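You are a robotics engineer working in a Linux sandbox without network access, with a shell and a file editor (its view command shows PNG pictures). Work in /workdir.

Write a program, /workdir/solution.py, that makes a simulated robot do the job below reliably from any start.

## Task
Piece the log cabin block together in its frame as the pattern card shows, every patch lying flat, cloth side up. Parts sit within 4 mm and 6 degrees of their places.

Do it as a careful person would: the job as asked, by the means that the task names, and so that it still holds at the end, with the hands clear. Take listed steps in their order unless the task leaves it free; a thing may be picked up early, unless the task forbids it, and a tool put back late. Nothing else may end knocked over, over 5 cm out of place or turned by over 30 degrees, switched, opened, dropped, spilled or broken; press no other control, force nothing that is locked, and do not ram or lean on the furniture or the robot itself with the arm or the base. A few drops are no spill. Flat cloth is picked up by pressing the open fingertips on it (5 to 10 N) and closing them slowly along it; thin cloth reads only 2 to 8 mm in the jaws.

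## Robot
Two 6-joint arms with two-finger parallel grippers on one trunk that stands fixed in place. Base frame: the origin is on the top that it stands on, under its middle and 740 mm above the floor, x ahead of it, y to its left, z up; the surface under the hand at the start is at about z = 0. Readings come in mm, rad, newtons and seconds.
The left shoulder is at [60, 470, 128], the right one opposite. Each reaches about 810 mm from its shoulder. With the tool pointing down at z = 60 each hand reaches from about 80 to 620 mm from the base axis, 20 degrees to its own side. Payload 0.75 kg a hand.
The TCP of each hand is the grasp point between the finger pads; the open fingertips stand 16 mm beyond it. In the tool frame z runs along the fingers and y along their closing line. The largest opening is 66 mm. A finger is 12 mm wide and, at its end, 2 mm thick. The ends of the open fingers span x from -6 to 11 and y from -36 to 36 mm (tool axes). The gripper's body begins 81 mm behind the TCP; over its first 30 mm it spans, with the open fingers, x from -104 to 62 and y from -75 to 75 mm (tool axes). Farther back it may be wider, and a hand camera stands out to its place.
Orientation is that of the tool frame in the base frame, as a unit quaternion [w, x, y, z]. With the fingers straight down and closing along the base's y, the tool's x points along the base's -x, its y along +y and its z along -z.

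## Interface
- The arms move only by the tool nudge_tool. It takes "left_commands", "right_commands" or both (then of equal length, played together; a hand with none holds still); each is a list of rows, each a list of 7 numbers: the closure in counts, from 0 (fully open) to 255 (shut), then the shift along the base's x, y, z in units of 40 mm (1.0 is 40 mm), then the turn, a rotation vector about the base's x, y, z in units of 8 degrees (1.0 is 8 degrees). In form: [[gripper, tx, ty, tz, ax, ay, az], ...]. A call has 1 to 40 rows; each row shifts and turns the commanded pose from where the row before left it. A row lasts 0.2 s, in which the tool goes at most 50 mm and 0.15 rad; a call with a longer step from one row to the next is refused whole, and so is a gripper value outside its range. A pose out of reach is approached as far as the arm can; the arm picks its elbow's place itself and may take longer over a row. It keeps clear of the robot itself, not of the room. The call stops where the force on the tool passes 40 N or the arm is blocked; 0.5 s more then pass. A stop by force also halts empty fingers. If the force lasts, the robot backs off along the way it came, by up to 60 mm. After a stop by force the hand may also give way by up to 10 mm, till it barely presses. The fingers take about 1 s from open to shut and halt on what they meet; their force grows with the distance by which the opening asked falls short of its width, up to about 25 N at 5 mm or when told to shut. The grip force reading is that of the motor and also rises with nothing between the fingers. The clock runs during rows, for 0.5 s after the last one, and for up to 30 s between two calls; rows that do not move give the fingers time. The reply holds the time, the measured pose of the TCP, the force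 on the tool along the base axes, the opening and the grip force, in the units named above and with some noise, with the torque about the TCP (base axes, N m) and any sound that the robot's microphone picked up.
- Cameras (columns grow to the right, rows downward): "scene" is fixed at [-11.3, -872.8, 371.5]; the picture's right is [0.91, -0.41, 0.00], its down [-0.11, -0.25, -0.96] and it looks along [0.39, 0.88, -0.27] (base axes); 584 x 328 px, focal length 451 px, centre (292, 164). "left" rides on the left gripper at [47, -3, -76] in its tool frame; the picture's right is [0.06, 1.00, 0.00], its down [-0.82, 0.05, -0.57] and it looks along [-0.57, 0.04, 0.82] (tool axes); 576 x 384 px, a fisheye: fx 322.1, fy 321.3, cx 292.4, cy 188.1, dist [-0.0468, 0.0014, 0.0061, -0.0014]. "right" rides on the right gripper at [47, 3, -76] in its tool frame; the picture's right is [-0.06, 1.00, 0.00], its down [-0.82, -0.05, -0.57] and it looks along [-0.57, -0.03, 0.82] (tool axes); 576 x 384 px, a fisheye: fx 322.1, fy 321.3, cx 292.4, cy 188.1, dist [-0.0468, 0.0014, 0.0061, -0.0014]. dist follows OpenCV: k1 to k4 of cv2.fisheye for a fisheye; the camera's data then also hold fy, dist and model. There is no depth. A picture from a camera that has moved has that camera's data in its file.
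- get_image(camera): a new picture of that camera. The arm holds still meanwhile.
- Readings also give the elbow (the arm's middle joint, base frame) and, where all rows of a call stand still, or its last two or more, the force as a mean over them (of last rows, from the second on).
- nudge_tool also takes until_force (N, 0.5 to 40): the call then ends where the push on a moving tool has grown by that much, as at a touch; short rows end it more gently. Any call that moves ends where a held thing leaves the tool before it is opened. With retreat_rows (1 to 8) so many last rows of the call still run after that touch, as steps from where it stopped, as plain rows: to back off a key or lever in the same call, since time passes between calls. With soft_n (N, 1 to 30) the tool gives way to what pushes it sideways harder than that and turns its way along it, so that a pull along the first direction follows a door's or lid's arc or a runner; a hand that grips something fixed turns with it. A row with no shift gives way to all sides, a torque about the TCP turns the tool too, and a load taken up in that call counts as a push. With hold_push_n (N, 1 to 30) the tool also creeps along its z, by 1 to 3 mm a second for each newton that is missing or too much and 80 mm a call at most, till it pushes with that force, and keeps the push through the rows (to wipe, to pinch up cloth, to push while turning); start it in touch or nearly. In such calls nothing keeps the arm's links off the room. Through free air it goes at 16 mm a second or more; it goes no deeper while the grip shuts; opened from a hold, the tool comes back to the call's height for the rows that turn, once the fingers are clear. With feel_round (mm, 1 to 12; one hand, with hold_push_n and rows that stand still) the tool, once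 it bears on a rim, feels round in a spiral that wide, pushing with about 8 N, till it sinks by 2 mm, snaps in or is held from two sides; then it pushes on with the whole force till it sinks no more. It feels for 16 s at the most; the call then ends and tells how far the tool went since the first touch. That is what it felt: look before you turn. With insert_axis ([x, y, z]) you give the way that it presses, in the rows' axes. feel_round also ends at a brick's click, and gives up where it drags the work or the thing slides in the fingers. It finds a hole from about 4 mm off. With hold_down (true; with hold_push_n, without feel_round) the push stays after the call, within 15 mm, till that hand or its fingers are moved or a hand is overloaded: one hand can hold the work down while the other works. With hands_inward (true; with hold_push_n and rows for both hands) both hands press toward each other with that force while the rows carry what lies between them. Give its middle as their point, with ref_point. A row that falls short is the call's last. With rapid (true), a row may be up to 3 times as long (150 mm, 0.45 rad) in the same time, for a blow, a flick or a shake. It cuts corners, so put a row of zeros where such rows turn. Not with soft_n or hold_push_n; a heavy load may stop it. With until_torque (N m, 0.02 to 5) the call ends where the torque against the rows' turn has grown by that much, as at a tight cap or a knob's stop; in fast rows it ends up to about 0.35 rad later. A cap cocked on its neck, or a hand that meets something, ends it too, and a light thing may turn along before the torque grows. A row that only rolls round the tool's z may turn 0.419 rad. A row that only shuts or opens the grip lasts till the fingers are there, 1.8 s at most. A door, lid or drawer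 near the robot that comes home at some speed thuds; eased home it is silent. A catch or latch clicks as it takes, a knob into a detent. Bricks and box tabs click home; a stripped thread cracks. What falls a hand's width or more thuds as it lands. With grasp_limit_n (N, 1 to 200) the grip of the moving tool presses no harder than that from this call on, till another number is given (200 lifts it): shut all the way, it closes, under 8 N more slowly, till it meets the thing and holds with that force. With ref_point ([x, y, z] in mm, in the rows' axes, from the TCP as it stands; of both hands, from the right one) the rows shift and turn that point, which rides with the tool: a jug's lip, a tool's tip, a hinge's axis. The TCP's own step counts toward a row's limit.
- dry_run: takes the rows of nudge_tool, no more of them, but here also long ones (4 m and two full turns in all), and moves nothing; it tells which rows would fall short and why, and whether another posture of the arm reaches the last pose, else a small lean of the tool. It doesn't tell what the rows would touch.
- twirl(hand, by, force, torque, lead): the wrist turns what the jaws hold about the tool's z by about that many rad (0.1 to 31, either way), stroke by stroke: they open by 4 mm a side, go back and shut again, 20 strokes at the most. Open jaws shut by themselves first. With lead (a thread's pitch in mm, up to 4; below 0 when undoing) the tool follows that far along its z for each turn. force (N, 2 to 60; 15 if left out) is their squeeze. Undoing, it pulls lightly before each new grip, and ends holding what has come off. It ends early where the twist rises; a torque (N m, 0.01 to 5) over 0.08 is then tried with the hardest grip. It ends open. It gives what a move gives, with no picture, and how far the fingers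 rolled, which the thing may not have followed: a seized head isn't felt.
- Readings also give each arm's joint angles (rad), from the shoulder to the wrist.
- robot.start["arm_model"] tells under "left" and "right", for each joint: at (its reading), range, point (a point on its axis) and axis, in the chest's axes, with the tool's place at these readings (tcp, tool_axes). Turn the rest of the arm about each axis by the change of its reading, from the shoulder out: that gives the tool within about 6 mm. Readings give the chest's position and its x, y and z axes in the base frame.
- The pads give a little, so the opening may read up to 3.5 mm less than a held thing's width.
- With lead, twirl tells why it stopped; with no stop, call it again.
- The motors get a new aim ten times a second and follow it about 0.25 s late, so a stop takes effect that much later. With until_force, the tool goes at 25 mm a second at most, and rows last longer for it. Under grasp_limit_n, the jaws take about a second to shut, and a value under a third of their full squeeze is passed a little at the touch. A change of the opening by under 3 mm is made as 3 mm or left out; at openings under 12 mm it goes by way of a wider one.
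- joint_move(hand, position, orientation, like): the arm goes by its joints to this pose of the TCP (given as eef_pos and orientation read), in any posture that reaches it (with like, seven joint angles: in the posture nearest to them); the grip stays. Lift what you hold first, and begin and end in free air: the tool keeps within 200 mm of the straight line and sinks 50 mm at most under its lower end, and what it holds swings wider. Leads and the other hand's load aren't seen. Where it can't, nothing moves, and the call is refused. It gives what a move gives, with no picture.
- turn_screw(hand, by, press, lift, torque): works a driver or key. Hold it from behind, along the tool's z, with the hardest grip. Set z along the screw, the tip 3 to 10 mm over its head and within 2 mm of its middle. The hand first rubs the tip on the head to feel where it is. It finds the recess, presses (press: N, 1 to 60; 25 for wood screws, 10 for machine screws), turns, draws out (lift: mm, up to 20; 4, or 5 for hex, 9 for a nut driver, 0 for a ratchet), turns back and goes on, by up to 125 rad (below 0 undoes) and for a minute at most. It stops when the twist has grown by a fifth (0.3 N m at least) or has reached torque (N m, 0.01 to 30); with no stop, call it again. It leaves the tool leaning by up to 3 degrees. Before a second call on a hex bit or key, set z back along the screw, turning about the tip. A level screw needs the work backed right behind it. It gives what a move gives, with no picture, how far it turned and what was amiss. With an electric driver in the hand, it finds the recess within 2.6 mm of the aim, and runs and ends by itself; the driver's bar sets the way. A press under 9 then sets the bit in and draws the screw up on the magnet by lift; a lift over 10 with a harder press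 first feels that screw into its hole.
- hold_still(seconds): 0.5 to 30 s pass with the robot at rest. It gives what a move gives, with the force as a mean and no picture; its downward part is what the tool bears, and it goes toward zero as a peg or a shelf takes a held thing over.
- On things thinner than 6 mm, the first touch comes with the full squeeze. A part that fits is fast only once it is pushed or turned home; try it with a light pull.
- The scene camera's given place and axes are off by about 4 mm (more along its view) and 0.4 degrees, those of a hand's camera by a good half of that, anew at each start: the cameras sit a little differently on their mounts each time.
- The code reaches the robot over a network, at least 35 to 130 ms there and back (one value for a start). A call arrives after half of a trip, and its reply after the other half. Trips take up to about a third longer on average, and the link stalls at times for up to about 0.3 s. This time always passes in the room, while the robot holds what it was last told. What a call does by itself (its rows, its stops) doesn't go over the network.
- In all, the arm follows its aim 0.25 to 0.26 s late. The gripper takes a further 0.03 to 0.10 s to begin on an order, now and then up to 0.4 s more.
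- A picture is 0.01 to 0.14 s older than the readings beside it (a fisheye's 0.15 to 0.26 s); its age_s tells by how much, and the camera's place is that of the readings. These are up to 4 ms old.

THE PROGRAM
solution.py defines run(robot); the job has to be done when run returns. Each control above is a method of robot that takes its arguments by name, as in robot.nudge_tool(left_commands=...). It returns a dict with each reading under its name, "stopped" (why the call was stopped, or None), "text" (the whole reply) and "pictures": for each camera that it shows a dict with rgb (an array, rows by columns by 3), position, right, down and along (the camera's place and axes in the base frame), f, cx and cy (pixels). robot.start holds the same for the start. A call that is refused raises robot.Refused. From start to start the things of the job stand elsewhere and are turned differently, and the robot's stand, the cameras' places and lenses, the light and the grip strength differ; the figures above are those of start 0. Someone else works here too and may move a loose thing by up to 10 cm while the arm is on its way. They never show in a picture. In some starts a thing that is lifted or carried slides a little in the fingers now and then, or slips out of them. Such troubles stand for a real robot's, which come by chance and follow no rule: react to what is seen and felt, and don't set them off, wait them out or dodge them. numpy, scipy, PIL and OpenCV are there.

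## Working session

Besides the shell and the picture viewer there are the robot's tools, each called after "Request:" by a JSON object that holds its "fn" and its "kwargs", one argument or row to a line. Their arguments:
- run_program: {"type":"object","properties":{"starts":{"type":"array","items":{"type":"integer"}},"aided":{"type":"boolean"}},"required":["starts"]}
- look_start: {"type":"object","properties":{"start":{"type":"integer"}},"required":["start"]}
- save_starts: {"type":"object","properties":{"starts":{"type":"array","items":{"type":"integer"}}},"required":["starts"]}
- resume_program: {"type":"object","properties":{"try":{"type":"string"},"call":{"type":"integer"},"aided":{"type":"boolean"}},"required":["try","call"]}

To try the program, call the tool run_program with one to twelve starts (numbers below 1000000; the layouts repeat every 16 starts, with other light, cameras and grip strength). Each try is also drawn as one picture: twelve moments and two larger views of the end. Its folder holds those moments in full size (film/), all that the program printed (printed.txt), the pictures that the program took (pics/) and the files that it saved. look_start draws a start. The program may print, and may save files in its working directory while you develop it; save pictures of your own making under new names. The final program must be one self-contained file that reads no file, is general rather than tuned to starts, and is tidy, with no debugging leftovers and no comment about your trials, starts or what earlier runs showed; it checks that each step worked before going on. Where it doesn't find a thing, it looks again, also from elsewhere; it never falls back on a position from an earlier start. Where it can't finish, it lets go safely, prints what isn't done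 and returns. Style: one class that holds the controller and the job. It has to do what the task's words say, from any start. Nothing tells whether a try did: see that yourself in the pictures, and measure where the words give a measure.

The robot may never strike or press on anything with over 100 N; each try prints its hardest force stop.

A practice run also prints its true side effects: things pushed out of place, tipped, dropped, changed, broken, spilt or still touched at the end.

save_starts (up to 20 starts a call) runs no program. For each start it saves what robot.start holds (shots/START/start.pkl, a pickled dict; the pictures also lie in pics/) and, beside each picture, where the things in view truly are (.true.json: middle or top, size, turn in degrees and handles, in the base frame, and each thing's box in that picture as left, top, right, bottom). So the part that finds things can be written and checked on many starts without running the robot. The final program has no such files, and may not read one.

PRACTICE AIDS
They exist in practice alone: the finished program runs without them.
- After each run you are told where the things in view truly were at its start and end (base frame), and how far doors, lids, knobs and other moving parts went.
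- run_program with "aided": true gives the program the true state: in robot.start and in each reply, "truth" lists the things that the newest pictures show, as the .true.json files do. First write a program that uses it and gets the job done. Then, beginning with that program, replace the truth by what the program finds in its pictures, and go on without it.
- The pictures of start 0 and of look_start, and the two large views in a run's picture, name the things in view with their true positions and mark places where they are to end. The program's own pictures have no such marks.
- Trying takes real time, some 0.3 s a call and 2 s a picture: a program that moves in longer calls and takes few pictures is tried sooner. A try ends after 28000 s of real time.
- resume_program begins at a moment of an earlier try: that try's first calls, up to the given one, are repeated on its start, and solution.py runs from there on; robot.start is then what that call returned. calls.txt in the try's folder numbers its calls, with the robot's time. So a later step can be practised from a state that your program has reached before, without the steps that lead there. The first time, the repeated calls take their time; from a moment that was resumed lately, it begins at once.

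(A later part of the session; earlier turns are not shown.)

Request:
{"fn": "run_program", "kwargs": {
  "starts": [300,301,302,303,304,305,306,307,308,309,310,311],
  "aided": false
}}

```text
start 300: the program ran to its end; ended at 827 s after 477 calls; force stops 0; side effects: none; picture: runs/045_start300/film.png
truly, at the start (base frame, mm): red patch square middle [431.0, 232.0, 9.0], turned -166.0 degrees; cream patch square middle [413.0, -336.0, 9.0], turned 140.0 degrees; yellow patch strip middle [242.0, 431.0, 9.0], turned 153.0 degrees; green patch strip middle [291.0, -296.0, 9.0], turned -147.0 degrees; teal patch strip middle [487.0, -238.0, 9.0], turned 26.0 degrees; pink patch strip middle [198.0, 270.0, 9.0], turned -114.0 degrees; white patch strip middle [210.0, -342.0, 9.0], turned -72.0 degrees; blue patch strip middle [348.0, 324.0, 9.0], turned -84.0 degrees; purple patch strip middle [391.0, 430.0, 9.0], turned -13.0 degrees; orange patch strip middle [341.0, -165.0, 9.0], turned -166.0 degrees; beige patch strip middle [614.0, 402.0, 9.0], turned -60.0 degrees; brown patch strip middle [282.0, -236.0, 9.0], turned -3.0 degrees; black patch strip middle [328.0, 162.0, 9.0], turned -6.0 degrees; block frame middle [360.0, 5.0, 9.0], turned -90.0 degrees; pattern card middle [634.0, 59.0, 133.0], turned -97.0 degrees
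truly, at the end (base frame, mm): red patch square middle [361.0, 4.0, 17.0], turned 90.0 degrees; cream patch square middle [361.0, -25.0, 17.0], turned -180.0 degrees; yellow patch strip middle [390.0, -9.0, 17.0], turned -90.0 degrees; green patch strip middle [375.0, 32.0, 17.0], turned 0.0 degrees; teal patch strip middle [331.0, 5.0, 17.0], turned 90.0 degrees; pink patch strip middle [361.0, -54.0, 17.0], turned -180.0 degrees; white patch strip middle [419.0, -10.0, 17.0], turned 90.0 degrees; blue patch strip middle [376.0, 62.0, 17.0], turned 0.0 degrees; purple patch strip middle [303.0, 4.0, 17.0], turned -90.0 degrees; orange patch strip middle [361.0, -81.0, 17.0], turned -180.0 degrees; beige patch strip middle [446.0, -9.0, 17.0], turned -90.0 degrees; brown patch strip middle [374.0, 90.0, 17.0], turned -180.0 degrees; black patch strip middle [276.0, 5.0, 17.0], turned -90.0 degrees
the brown patch is not where it was
The block is pieced together.

start 301: the program ran to its end; ended at 1136 s after 594 calls; force stops 0; side effects: none; picture: runs/045_start301/film.png
truly, at the start (base frame, mm): red patch square middle [494.0, 415.0, 9.0], turned 77.0 degrees; cream patch square middle [478.0, -344.0, 9.0], turned -155.0 degrees; yellow patch strip middle [635.0, 363.0, 9.0], turned -143.0 degrees; green patch strip middle [589.0, -212.0, 9.0], turned -90.0 degrees; teal patch strip middle [484.0, -221.0, 9.0], turned 16.0 degrees; pink patch strip middle [339.0, 426.0, 9.0], turned -17.0 degrees; white patch strip middle [426.0, -144.0, 9.0], turned 177.0 degrees; blue patch strip middle [225.0, 471.0, 9.0], turned -106.0 degrees; purple patch strip middle [436.0, 292.0, 9.0], turned 44.0 degrees; orange patch strip middle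 [284.0, -323.0, 9.0], turned -29.0 degrees; beige patch strip middle [262.0, 309.0, 9.0], turned -145.0 degrees; brown patch strip middle [155.0, -150.0, 9.0], turned 177.0 degrees; black patch strip middle [240.0, 172.0, 9.0], turned 172.0 degrees; block frame middle [360.0, 5.0, 9.0], turned -90.0 degrees; pattern card middle [612.0, 80.0, 133.0], turned -89.0 degrees
truly, at the end (base frame, mm): red patch square middle [362.0, 5.0, 17.0], turned -90.0 degrees; cream patch square middle [361.0, -26.0, 17.0], turned -90.0 degrees; yellow patch strip middle [389.0, -9.0, 17.0], turned -90.0 degrees; green patch strip middle [375.0, 34.0, 17.0], turned 180.0 degrees; teal patch strip middle [332.0, 6.0, 17.0], turned 90.0 degrees; pink patch strip middle [360.0, -53.0, 17.0], turned -180.0 degrees; white patch strip middle [419.0, -8.0, 17.0], turned 90.0 degrees; blue patch strip middle [374.0, 62.0, 17.0], turned -180.0 degrees; purple patch strip middle [303.0, 4.0, 17.0], turned -90.0 degrees; orange patch strip middle [360.0, -81.0, 17.0], turned 0.0 degrees; beige patch strip middle [446.0, -8.0, 17.0], turned -90.0 degrees; brown patch strip middle [374.0, 90.0, 17.0], turned 0.0 degrees; black patch strip middle [276.0, 5.0, 17.0], turned 90.0 degrees
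the brown patch is not where it was
the yellow patch is not where it should be
the cream patch slipped out of the fingers
The block is pieced together.

start 302: the program ran to its end; ended at 2223 s after 1022 calls; force stops 0; side effects: none; picture: runs/045_start302/film.png
truly, at the start (base frame, mm): red patch square middle [319.0, 252.0, 9.0], turned 90.0 degrees; cream patch square middle [414.0, -275.0, 9.0], turned -62.0 degrees; yellow patch strip middle [405.0, 419.0, 9.0], turned -98.0 degrees; green patch strip middle [418.0, -195.0, 9.0], turned 60.0 degrees; teal patch strip middle [247.0, -408.0, 9.0], turned -165.0 degrees; pink patch strip middle [465.0, 179.0, 9.0], turned -156.0 degrees; white patch strip middle [189.0, 22.0, 9.0], turned -70.0 degrees; blue patch strip middle [277.0, 451.0, 9.0], turned -155.0 degrees; purple patch strip middle [481.0, 317.0, 9.0], turned -173.0 degrees; orange patch strip middle [518.0, -411.0, 9.0], turned 177.0 degrees; beige patch strip middle [196.0, 293.0, 9.0], turned -45.0 degrees; brown patch strip middle [146.0, -148.0, 9.0], turned -30.0 degrees; black patch strip middle [229.0, 173.0, 9.0], turned -2.0 degrees; block frame middle [360.0, 5.0, 9.0], turned -90.0 degrees; pattern card middle [663.0, 18.0, 133.0], turned -89.0 degrees
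truly, at the end (base frame, mm): red patch square middle [362.0, 5.0, 17.0], turned -90.0 degrees; cream patch square middle [361.0, -23.0, 17.0], turned 0.0 degrees; yellow patch strip middle [390.0, -10.0, 17.0], turned -90.0 degrees; green patch strip middle [374.0, 35.0, 17.0], turned -179.0 degrees; teal patch strip middle [332.0, 6.0, 17.0], turned -90.0 degrees; pink patch strip middle [361.0, -53.0, 17.0], turned -180.0 degrees; white patch strip middle [418.0, -7.0, 17.0], turned 91.0 degrees; blue patch strip middle [375.0, 63.0, 17.0], turned -180.0 degrees; purple patch strip middle [499.0, 321.0, 14.0], turned 150.0 degrees; orange patch strip middle [360.0, -81.0, 17.0], turned -180.0 degrees; beige patch strip middle [446.0, -9.0, 17.0], turned 90.0 degrees; brown patch strip middle [373.0, 90.0, 17.0], turned 0.0 degrees; black patch strip middle [276.0, 5.0, 17.0], turned 90.0 degrees
the black patch slipped out of the fingers
the brown patch slipped out of the fingers
the purple patch slipped out of the fingers
the purple patch slipped out of the fingers
Not in place: purple

start 303: the program ran to its end; ended at 1025 s after 536 calls; force stops 0; side effects: none; picture: runs/045_start303/film.png
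truly, at the start (base frame, mm): red patch square middle [447.0, 376.0, 9.0], turned -75.0 degrees; cream patch square middle [534.0, -354.0, 9.0], turned -141.0 degrees; yellow patch strip middle [534.0, 251.0, 9.0], turned -63.0 degrees; green patch strip middle [475.0, -355.0, 9.0], turned 65.0 degrees; teal patch strip middle [209.0, -366.0, 9.0], turned -86.0 degrees; pink patch strip middle [544.0, 373.0, 9.0], turned 165.0 degrees; white patch strip middle [243.0, -162.0, 9.0], turned -17.0 degrees; blue patch strip middle [158.0, 30.0, 9.0], turned -78.0 degrees; purple patch strip middle [190.0, 420.0, 9.0], turned 76.0 degrees; orange patch strip middle [380.0, -339.0, 9.0], turned 82.0 degrees; beige patch strip middle [325.0, 284.0, 9.0], turned 26.0 degrees; brown patch strip middle [314.0, -227.0, 9.0], turned -2.0 degrees; black patch strip middle [261.0, 187.0, 9.0], turned -175.0 degrees; block frame middle [360.0, 5.0, 9.0], turned -90.0 degrees; pattern card middle [686.0, 10.0, 133.0], turned -92.0 degrees
truly, at the end (base frame, mm): red patch square middle [361.0, 4.0, 17.0], turned 0.0 degrees; cream patch square middle [360.0, -24.0, 17.0], turned -89.0 degrees; yellow patch strip middle [390.0, -9.0, 17.0], turned -90.0 degrees; green patch strip middle [375.0, 34.0, 17.0], turned 180.0 degrees; teal patch strip middle [330.0, 5.0, 17.0], turned 90.0 degrees; pink patch strip middle [362.0, -53.0, 17.0], turned 0.0 degrees; white patch strip middle [419.0, -8.0, 17.0], turned -90.0 degrees; blue patch strip middle [375.0, 62.0, 17.0], turned 0.0 degrees; purple patch strip middle [303.0, 4.0, 17.0], turned -90.0 degrees; orange patch strip middle [360.0, -81.0, 17.0], turned 0.0 degrees; beige patch strip middle [446.0, -9.0, 17.0], turned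 90.0 degrees; brown patch strip middle [374.0, 90.0, 17.0], turned -180.0 degrees; black patch strip middle [276.0, 5.0, 17.0], turned 90.0 degrees
the red patch is not where it was
The block is pieced together.

start 304: the program ran to its end; ended at 928 s after 489 calls; force stops 0; side effects: none; picture: runs/045_start304/film.png
truly, at the start (base frame, mm): red patch square middle [516.0, -73.0, 9.0], turned -160.0 degrees; cream patch square middle [390.0, -148.0, 9.0], turned 84.0 degrees; yellow patch strip middle [220.0, 389.0, 9.0], turned 78.0 degrees; green patch strip middle [499.0, -381.0, 9.0], turned -113.0 degrees; teal patch strip middle [531.0, -273.0, 9.0], turned -98.0 degrees; pink patch strip middle [525.0, 365.0, 9.0], turned -39.0 degrees; white patch strip middle [439.0, -254.0, 9.0], turned 38.0 degrees; blue patch strip middle [372.0, 520.0, 9.0], turned -153.0 degrees; purple patch strip middle [531.0, 208.0, 9.0], turned 91.0 degrees; orange patch strip middle [256.0, -180.0, 9.0], turned -30.0 degrees; beige patch strip middle [363.0, 319.0, 9.0], turned -30.0 degrees; brown patch strip middle [269.0, -359.0, 9.0], turned 177.0 degrees; black patch strip middle [261.0, 176.0, 9.0], turned 2.0 degrees; peg board middle [335.0, 930.0, 12.0], turned -90.0 degrees; block frame middle [360.0, 5.0, 9.0], turned -90.0 degrees
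truly, at the end (base frame, mm): red patch square middle [361.0, 4.0, 17.0], turned -90.0 degrees; cream patch square middle [361.0, -25.0, 17.0], turned 90.0 degrees; yellow patch strip middle [390.0, -9.0, 17.0], turned -89.0 degrees; green patch strip middle [374.0, 35.0, 17.0], turned 0.0 degrees; teal patch strip middle [331.0, 5.0, 17.0], turned -90.0 degrees; pink patch strip middle [362.0, -53.0, 17.0], turned 0.0 degrees; white patch strip middle [419.0, -8.0, 17.0], turned -90.0 degrees; blue patch strip middle [374.0, 63.0, 17.0], turned -180.0 degrees; purple patch strip middle [303.0, 6.0, 17.0], turned 90.0 degrees; orange patch strip middle [361.0, -80.0, 17.0], turned 0.0 degrees; beige patch strip middle [446.0, -10.0, 17.0], turned 90.0 degrees; brown patch strip middle [373.0, 90.0, 17.0], turned 0.0 degrees; black patch strip middle [276.0, 4.0, 17.0], turned -90.0 degrees
The block is pieced together.

start 305: the program ran to its end; ended at 877 s after 509 calls; force stops 0; side effects: none; picture: runs/045_start305/film.png
truly, at the start (base frame, mm): red patch square middle [397.0, 136.0, 9.0], turned -163.0 degrees; cream patch square middle [248.0, -490.0, 9.0], turned 178.0 degrees; yellow patch strip middle [477.0, 89.0, 9.0], turned -42.0 degrees; green patch strip middle [329.0, -507.0, 9.0], turned -2.0 degrees; teal patch strip middle [449.0, -271.0, 9.0], turned 76.0 degrees; pink patch strip middle [384.0, 367.0, 9.0], turned 5.0 degrees; white patch strip middle [298.0, -247.0, 9.0], turned -3.0 degrees; blue patch strip middle [240.0, 196.0, 9.0], turned 133.0 degrees; purple patch strip middle [213.0, 335.0, 9.0], turned -29.0 degrees; orange patch strip middle [511.0, -489.0, 9.0], turned -105.0 degrees;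 beige patch strip middle [430.0, 248.0, 9.0], turned -14.0 degrees; brown patch strip middle [276.0, -348.0, 9.0], turned -14.0 degrees; black patch strip middle [261.0, 63.0, 9.0], turned -3.0 degrees; peg board middle [335.0, 830.0, 12.0], turned -90.0 degrees
truly, at the end (base frame, mm): red patch square middle [360.0, -95.0, 17.0], turned 0.0 degrees; cream patch square middle [360.0, -124.0, 17.0], turned -90.0 degrees; yellow patch strip middle [391.0, -108.0, 17.0], turned -90.0 degrees; green patch strip middle [374.0, -65.0, 17.0], turned 0.0 degrees; teal patch strip middle [330.0, -95.0, 17.0], turned 89.0 degrees; pink patch strip middle [359.0, -152.0, 17.0], turned -180.0 degrees; white patch strip middle [419.0, -109.0, 17.0], turned 90.0 degrees; blue patch strip middle [375.0, -36.0, 17.0], turned 0.0 degrees; purple patch strip middle [303.0, -95.0, 17.0], turned 90.0 degrees; orange patch strip middle [359.0, -180.0, 17.0], turned -180.0 degrees; beige patch strip middle [446.0, -107.0, 17.0], turned -90.0 degrees; brown patch strip middle [374.0, -9.0, 17.0], turned -180.0 degrees; black patch strip middle [275.0, -94.0, 17.0], turned -90.0 degrees; peg board middle [335.0, 830.0, 12.0], turned -90.0 degrees
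The block is pieced together.

start 306: the program ran to its end; ended at 787 s after 455 calls; force stops 0; side effects: none; picture: runs/045_start306/film.png
truly, at the start (base frame, mm): red patch square middle [386.0, 418.0, 9.0], turned 39.0 degrees; cream patch square middle [299.0, -179.0, 9.0], turned 119.0 degrees; yellow patch strip middle [591.0, 325.0, 9.0], turned 85.0 degrees; green patch strip middle [517.0, -371.0, 9.0], turned 89.0 degrees; teal patch strip middle [460.0, -395.0, 9.0], turned 95.0 degrees; pink patch strip middle [423.0, 282.0, 9.0], turned 155.0 degrees; white patch strip middle [140.0, -99.0, 9.0], turned -81.0 degrees; blue patch strip middle [217.0, 229.0, 9.0], turned 12.0 degrees; purple patch strip middle [263.0, 397.0, 9.0], turned -137.0 degrees; orange patch strip middle [276.0, -322.0, 9.0], turned -103.0 degrees; beige patch strip middle [231.0, 299.0, 9.0], turned -4.0 degrees; brown patch strip middle [429.0, -260.0, 9.0], turned 170.0 degrees; black patch strip middle [394.0, 197.0, 9.0], turned 1.0 degrees; block frame middle [360.0, 5.0, 9.0], turned -90.0 degrees; pattern card middle [687.0, -35.0, 133.0], turned -96.0 degrees
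truly, at the end (base frame, mm): red patch square middle [361.0, 4.0, 17.0], turned 0.0 degrees; cream patch square middle [361.0, -26.0, 17.0], turned 180.0 degrees; yellow patch strip middle [389.0, -10.0, 17.0], turned -90.0 degrees; green patch strip middle [374.0, 33.0, 17.0], turned 180.0 degrees; teal patch strip middle [331.0, 4.0, 17.0], turned 90.0 degrees; pink patch strip middle [361.0, -54.0, 17.0], turned 0.0 degrees; white patch strip middle [418.0, -10.0, 17.0], turned 90.0 degrees; blue patch strip middle [374.0, 62.0, 17.0], turned 0.0 degrees; purple patch strip middle [302.0, 4.0, 17.0], turned 90.0 degrees; orange patch strip middle [361.0, -81.0, 17.0], turned 180.0 degrees; beige patch strip middle [446.0, -9.0, 17.0], turned 90.0 degrees; brown patch strip middle [373.0, 89.0, 17.0], turned 0.0 degrees; black patch strip middle [275.0, 5.0, 17.0], turned -90.0 degrees
the beige patch is not where it was
the beige patch is not where it was
The block is pieced together.

start 307: the program ran to its end; ended at 823 s after 472 calls; force stops 0; side effects: none; picture: runs/045_start307/film.png
truly, at the start (base frame, mm): red patch square middle [494.0, 200.0, 9.0], turned 127.0 degrees; cream patch square middle [520.0, -125.0, 9.0], turned -100.0 degrees; yellow patch strip middle [474.0, 410.0, 9.0], turned -58.0 degrees; green patch strip middle [616.0, -313.0, 9.0], turned -59.0 degrees; teal patch strip middle [516.0, -241.0, 9.0], turned 92.0 degrees; pink patch strip middle [158.0, 53.0, 9.0], turned 84.0 degrees; white patch strip middle [114.0, -55.0, 9.0], turned -164.0 degrees; blue patch strip middle [150.0, 286.0, 9.0], turned 99.0 degrees; purple patch strip middle [313.0, 432.0, 9.0], turned -93.0 degrees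; orange patch strip middle [334.0, -378.0, 9.0], turned 177.0 degrees; beige patch strip middle [438.0, 281.0, 9.0], turned 12.0 degrees; brown patch strip middle [396.0, -254.0, 9.0], turned -66.0 degrees; black patch strip middle [338.0, 191.0, 9.0], turned 2.0 degrees; block frame middle [360.0, 5.0, 9.0], turned -90.0 degrees; pattern card middle [655.0, -23.0, 133.0], turned -92.0 degrees
truly, at the end (base frame, mm): red patch square middle [361.0, 5.0, 17.0], turned 0.0 degrees; cream patch square middle [361.0, -25.0, 17.0], turned -180.0 degrees; yellow patch strip middle [390.0, -10.0, 17.0], turned 91.0 degrees; green patch strip middle [375.0, 35.0, 17.0], turned -180.0 degrees; teal patch strip middle [331.0, 4.0, 17.0], turned 90.0 degrees; pink patch strip middle [361.0, -53.0, 17.0], turned 0.0 degrees; white patch strip middle [419.0, -7.0, 17.0], turned 90.0 degrees; blue patch strip middle [374.0, 62.0, 17.0], turned -180.0 degrees; purple patch strip middle [303.0, 4.0, 17.0], turned -90.0 degrees; orange patch strip middle [361.0, -81.0, 17.0], turned -180.0 degrees; beige patch strip middle [446.0, -8.0, 17.0], turned 90.0 degrees; brown patch strip middle [373.0, 90.0, 17.0], turned 0.0 degrees; black patch strip middle [276.0, 5.0, 17.0], turned -90.0 degrees
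the cream patch is not where it was
The block is pieced together.

start 308: the program ran to its end; ended at 878 s after 475 calls; force stops 0; side effects: none; picture: runs/045_start308/film.png
truly, at the start (base frame, mm): red patch square middle [269.0, 434.0, 9.0], turned 37.0 degrees; cream patch square middle [467.0, -151.0, 9.0], turned -58.0 degrees; yellow patch strip middle [549.0, 300.0, 9.0], turned -172.0 degrees; green patch strip middle [520.0, -265.0, 9.0], turned -102.0 degrees; teal patch strip middle [369.0, -218.0, 9.0], turned 9.0 degrees; pink patch strip middle [412.0, 345.0, 9.0], turned 80.0 degrees; white patch strip middle [248.0, -190.0, 9.0], turned -19.0 degrees; blue patch strip middle [316.0, 311.0, 9.0], turned 113.0 degrees; purple patch strip middle [437.0, 494.0, 9.0], turned 63.0 degrees; orange patch strip middle [209.0, -348.0, 9.0], turned 122.0 degrees; beige patch strip middle [206.0, 302.0, 9.0], turned 64.0 degrees; brown patch strip middle [182.0, -34.0, 9.0], turned 72.0 degrees; black patch strip middle [417.0, 201.0, 9.0], turned 9.0 degrees; block frame middle [360.0, 5.0, 9.0], turned -90.0 degrees; pattern card middle [657.0, 14.0, 133.0], turned -90.0 degrees
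truly, at the end (base frame, mm): red patch square middle [361.0, 4.0, 17.0], turned 178.0 degrees; cream patch square middle [362.0, -26.0, 17.0], turned -2.0 degrees; yellow patch strip middle [391.0, -10.0, 17.0], turned 90.0 degrees; green patch strip middle [375.0, 33.0, 17.0], turned 0.0 degrees; teal patch strip middle [332.0, 7.0, 17.0], turned 90.0 degrees; pink patch strip middle [361.0, -54.0, 17.0], turned 0.0 degrees; white patch strip middle [419.0, -9.0, 17.0], turned -90.0 degrees; blue patch strip middle [375.0, 62.0, 17.0], turned -180.0 degrees; purple patch strip middle [303.0, 3.0, 17.0], turned -90.0 degrees; orange patch strip middle [361.0, -81.0, 17.0], turned 0.0 degrees; beige patch strip middle [446.0, -10.0, 17.0], turned -90.0 degrees; brown patch strip middle [374.0, 90.0, 17.0], turned -180.0 degrees; black patch strip middle [276.0, 5.0, 17.0], turned -90.0 degrees
the orange patch is not where it was
the red patch slipped out of the fingers
The block is pieced together.

start 309: the program ran to its end; ended at 815 s after 470 calls; force stops 0; side effects: none; picture: runs/045_start309/film.png
truly, at the start (base frame, mm): red patch square middle [246.0, 269.0, 9.0], turned 34.0 degrees; cream patch square middle [128.0, -193.0, 9.0], turned -164.0 degrees; yellow patch strip middle [336.0, 396.0, 9.0], turned -52.0 degrees; green patch strip middle [466.0, -210.0, 9.0], turned -137.0 degrees; teal patch strip middle [476.0, -35.0, 9.0], turned 83.0 degrees; pink patch strip middle [463.0, 169.0, 9.0], turned 81.0 degrees; white patch strip middle [312.0, -157.0, 9.0], turned -13.0 degrees; blue patch strip middle [349.0, 256.0, 9.0], turned -155.0 degrees; purple patch strip middle [471.0, 450.0, 9.0], turned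 14.0 degrees; orange patch strip middle [210.0, -325.0, 9.0], turned -139.0 degrees; beige patch strip middle [117.0, 284.0, 9.0], turned 171.0 degrees; brown patch strip middle [339.0, -367.0, 9.0], turned 95.0 degrees; black patch strip middle [228.0, 171.0, 9.0], turned 1.0 degrees; block frame middle [310.0, 5.0, 9.0], turned -90.0 degrees; pattern card middle [641.0, 29.0, 133.0], turned -95.0 degrees
truly, at the end (base frame, mm): red patch square middle [310.0, 4.0, 17.0], turned 0.0 degrees; cream patch square middle [310.0, -25.0, 17.0], turned -180.0 degrees; yellow patch strip middle [340.0, -9.0, 17.0], turned -89.0 degrees; green patch strip middle [325.0, 33.0, 17.0], turned 179.0 degrees; teal patch strip middle [281.0, 5.0, 17.0], turned -90.0 degrees; pink patch strip middle [310.0, -53.0, 17.0], turned 0.0 degrees; white patch strip middle [368.0, -10.0, 17.0], turned 90.0 degrees; blue patch strip middle [324.0, 62.0, 17.0], turned -180.0 degrees; purple patch strip middle [253.0, 4.0, 17.0], turned -90.0 degrees; orange patch strip middle [311.0, -81.0, 17.0], turned -180.0 degrees; beige patch strip middle [396.0, -9.0, 17.0], turned -90.0 degrees; brown patch strip middle [323.0, 90.0, 17.0], turned -180.0 degrees; black patch strip middle [225.0, 4.0, 17.0], turned -90.0 degrees
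The block is pieced together.

start 310: the program ran to its end; ended at 992 s after 518 calls; force stops 0; side effects: none; picture: runs/045_start310/film.png
truly, at the start (base frame, mm): red patch square middle [203.0, 210.0, 9.0], turned 79.0 degrees; cream patch square middle [223.0, -501.0, 9.0], turned 148.0 degrees; yellow patch strip middle [551.0, 283.0, 9.0], turned -79.0 degrees; green patch strip middle [558.0, -345.0, 9.0], turned -168.0 degrees; teal patch strip middle [384.0, -400.0, 9.0], turned 124.0 degrees; pink patch strip middle [318.0, 358.0, 9.0], turned 62.0 degrees; white patch strip middle [237.0, -381.0, 9.0], turned 172.0 degrees; blue patch strip middle [151.0, 296.0, 9.0], turned 130.0 degrees; purple patch strip middle [455.0, 371.0, 9.0], turned 17.0 degrees; orange patch strip middle [309.0, -260.0, 9.0], turned -3.0 degrees; beige patch strip middle [354.0, 196.0, 9.0], turned -177.0 degrees; brown patch strip middle [407.0, -311.0, 9.0], turned 2.0 degrees; black patch strip middle [231.0, 93.0, 9.0], turned -23.0 degrees; block frame middle [360.0, -95.0, 9.0], turned -90.0 degrees; pattern card middle [637.0, -49.0, 133.0], turned -102.0 degrees
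truly, at the end (base frame, mm): red patch square middle [359.0, -95.0, 17.0], turned -90.0 degrees; cream patch square middle [361.0, -124.0, 17.0], turned -90.0 degrees; yellow patch strip middle [390.0, -109.0, 17.0], turned -90.0 degrees; green patch strip middle [374.0, -65.0, 17.0], turned 180.0 degrees; teal patch strip middle [331.0, -96.0, 17.0], turned -90.0 degrees; pink patch strip middle [360.0, -152.0, 17.0], turned -180.0 degrees; white patch strip middle [419.0, -109.0, 17.0], turned -90.0 degrees; blue patch strip middle [374.0, -36.0, 17.0], turned 0.0 degrees; purple patch strip middle [303.0, -95.0, 17.0], turned 90.0 degrees; orange patch strip middle [361.0, -180.0, 17.0], turned 0.0 degrees; beige patch strip middle [446.0, -107.0, 17.0], turned 90.0 degrees; brown patch strip middle [374.0, -9.0, 17.0], turned -180.0 degrees; black patch strip middle [275.0, -96.0, 17.0], turned -90.0 degrees
the brown patch slipped out of the fingers
the cream patch slipped out of the fingers
The block is pieced together.

start 311: the program ran to its end; ended at 852 s after 497 calls; force stops 0; side effects: none; picture: runs/045_start311/film.png
truly, at the start (base frame, mm): red patch square middle [494.0, 160.0, 9.0], turned 143.0 degrees; cream patch square middle [464.0, -189.0, 9.0], turned 92.0 degrees; yellow patch strip middle [310.0, 458.0, 9.0], turned 78.0 degrees; green patch strip middle [514.0, -395.0, 9.0], turned -1.0 degrees; teal patch strip middle [401.0, -273.0, 9.0], turned 163.0 degrees; pink patch strip middle [287.0, 365.0, 9.0], turned -20.0 degrees; white patch strip middle [253.0, -185.0, 9.0], turned -20.0 degrees; blue patch strip middle [602.0, 263.0, 9.0], turned 6.0 degrees; purple patch strip middle [444.0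, 368.0, 9.0], turned -106.0 degrees; orange patch strip middle [381.0, -387.0, 9.0], turned -48.0 degrees; beige patch strip middle [297.0, 305.0, 9.0], turned 2.0 degrees; brown patch strip middle [190.0, -308.0, 9.0], turned -162.0 degrees; black patch strip middle [309.0, 216.0, 9.0], turned -25.0 degrees; block frame middle [360.0, 5.0, 9.0], turned -90.0 degrees; pattern card middle [670.0, -47.0, 133.0], turned -98.0 degrees
truly, at the end (base frame, mm): red patch square middle [360.0, 5.0, 17.0], turned 0.0 degrees; cream patch square middle [360.0, -25.0, 17.0], turned -180.0 degrees; yellow patch strip middle [390.0, -10.0, 17.0], turned 90.0 degrees; green patch strip middle [373.0, 34.0, 17.0], turned 180.0 degrees; teal patch strip middle [330.0, 6.0, 17.0], turned -89.0 degrees; pink patch strip middle [358.0, -53.0, 17.0], turned -179.0 degrees; white patch strip middle [417.0, -8.0, 17.0], turned -90.0 degrees; blue patch strip middle [373.0, 62.0, 17.0], turned -180.0 degrees; purple patch strip middle [303.0, 6.0, 17.0], turned -90.0 degrees; orange patch strip middle [359.0, -81.0, 17.0], turned 0.0 degrees; beige patch strip middle [445.0, -8.0, 17.0], turned 90.0 degrees; brown patch strip middle [372.0, 90.0, 17.0], turned 0.0 degrees; black patch strip middle [274.0, 5.0, 17.0], turned -90.0 degrees
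the beige patch is not where it was
The block is pieced together.
```

```bash
cd /workdir; ls runs/045_start302 | head; ls runs/045_start302/pics | wc -l; wc -l runs/045_start302/calls.txt; head -5 runs/045_start302/calls.txt | cut -c1-300; cat src/f_main.py | grep -v '# DEV'
```

```text
calls.txt
film
film.png
pics
printed.txt
solution.py
568
1022 runs/045_start302/calls.txt
1 3.0 s nudge_tool
2 6.2 s nudge_tool
3 6.4 s get_image
4 7.8 s nudge_tool
5 8.1 s get_image

    # ----------------------------------------------------------------- the job

    def put_aside(self, patch):
        """Put a held patch down at a free spot, or failing that where it is."""
        arm, hold = patch.holder, SimpleNamespace(pose=invert(patch.pose))
        spots = [(*self.stance(arm, patch, spot, hold, False), spot) for spot in self.shared_spots(patch)]
        strain, spin, spot = min(spots, key=lambda option: option[0], default=(np.inf, 0, None))
        if strain < np.inf:
            with reported():
                self.set_down(patch, spun(spot, spin))
        if patch.holder:
            position, axes = self.pose_of(patch)
            base = self.surroundings(patch, (position, axes)).max()
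            self.set_down(patch, lying(patch, *position[:2], yaw_of(axes), base))

    def free_hands(self):
        """After a trouble: put down what is still held, and lift the fingers clear."""
        for arm in self.arms:
            if arm.load:
                self.put_aside(arm.load)
            self.rise(arm)

    def advance(self, patch):
        """Take the next step that brings a patch nearer to lying in its slot."""
        if patch.pose is None:
            self.find(patch)
        elif not patch.unsure:
            shift, angle = self.misplacement(patch)
            near = np.hypot(*shift) < 10 and angle < 0.2 and patch.pose[0][2] < FLOOR + THICK + 5
            if patch.up != "cloth":
                near, move = False, self.plan_roll(patch)
            else:
                move = None if near and (self.flat_pose(patch) or patch.tries % 2) else self.plan(patch)
            if move is None and not (near or patch.waiting) and self.can_take(patch, patch.pose):
                patch.waiting = True
            elif move is None or patch.balks > 1:
                (self.ease_in if near else self.ease_out)(patch)
            else:
                self.pick(patch, move)
                move.finish(patch, move.goal)
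        if patch.unsure and patch.pose is not None:
            self.measure(patch)

    def urgency(self, patch):
        """A lost patch comes first, then one that lies on others; one that waits for room comes last."""
        return np.inf if patch.pose is None else max(self.pose_of(patch)[0][2], 22) * (not patch.waiting)

    def sew(self):
        """Work on the patches from the outermost inward, till none is left."""
        while True:
            todo = [patch for patch in reversed(self.patches)
                    if patch.tries < 24 and not (self.seated(patch) and self.neat(patch))]
            if not todo:
                return
            patch = max(todo, key=self.urgency)
            patch.tries += 1
            with reported():
                self.free_hands()
                self.advance(patch)

    def inspect(self):
        """Look the block over from two sides; a patch that shows in neither view is in doubt."""
        laid, fits = [patch for patch in self.patches if self.seated(patch)], []
        for patch in laid:
            self.loosen(patch, RESTING)
        for heading in (0.8, -0.8):
            fits.append(self.look(self.face(self.arms, self.frame.pose[0] + [0, 0, THICK], 300, heading, 0.3)))
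        for patch in laid:
            patch.unsure = not any(fit and self.confirms(fit, patch) for fit in fits)
        return all(self.seated(patch) and self.neat(patch) for patch in laid)

    def survey(self):
        """Learn the arms' errors, read the card and find the frame and every patch."""
        left, right = self.arms
        self.read_card(left, self.calibrate(left))
        self.calibrate(right)
        for station in STATIONS:
            with reported():
                self.scan(station)
        for patch in reversed(self.patches):
            if patch.pose is None:
                with reported():
                    self.find(patch)

    def withdraw(self):
        """Let go, fold both arms back, and say what is not done."""
        for _ in range(2):
            with reported():
                self.free_hands()
        for arm in self.arms:
            with reported():
                self.park(arm)
        undone = [patch.name for patch in self.patches if not self.seated(patch)]
        print("Not in place: " + ", ".join(undone) if undone else "The block is pieced together.")

    def run(self):
        """Do the job; however it ends, the hands are left empty and clear of the work."""
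        try:
            with reported():
                self.survey()
                for _ in range(3):
                    self.sew()
                    if self.inspect():
                        break
        finally:
            self.withdraw()
```

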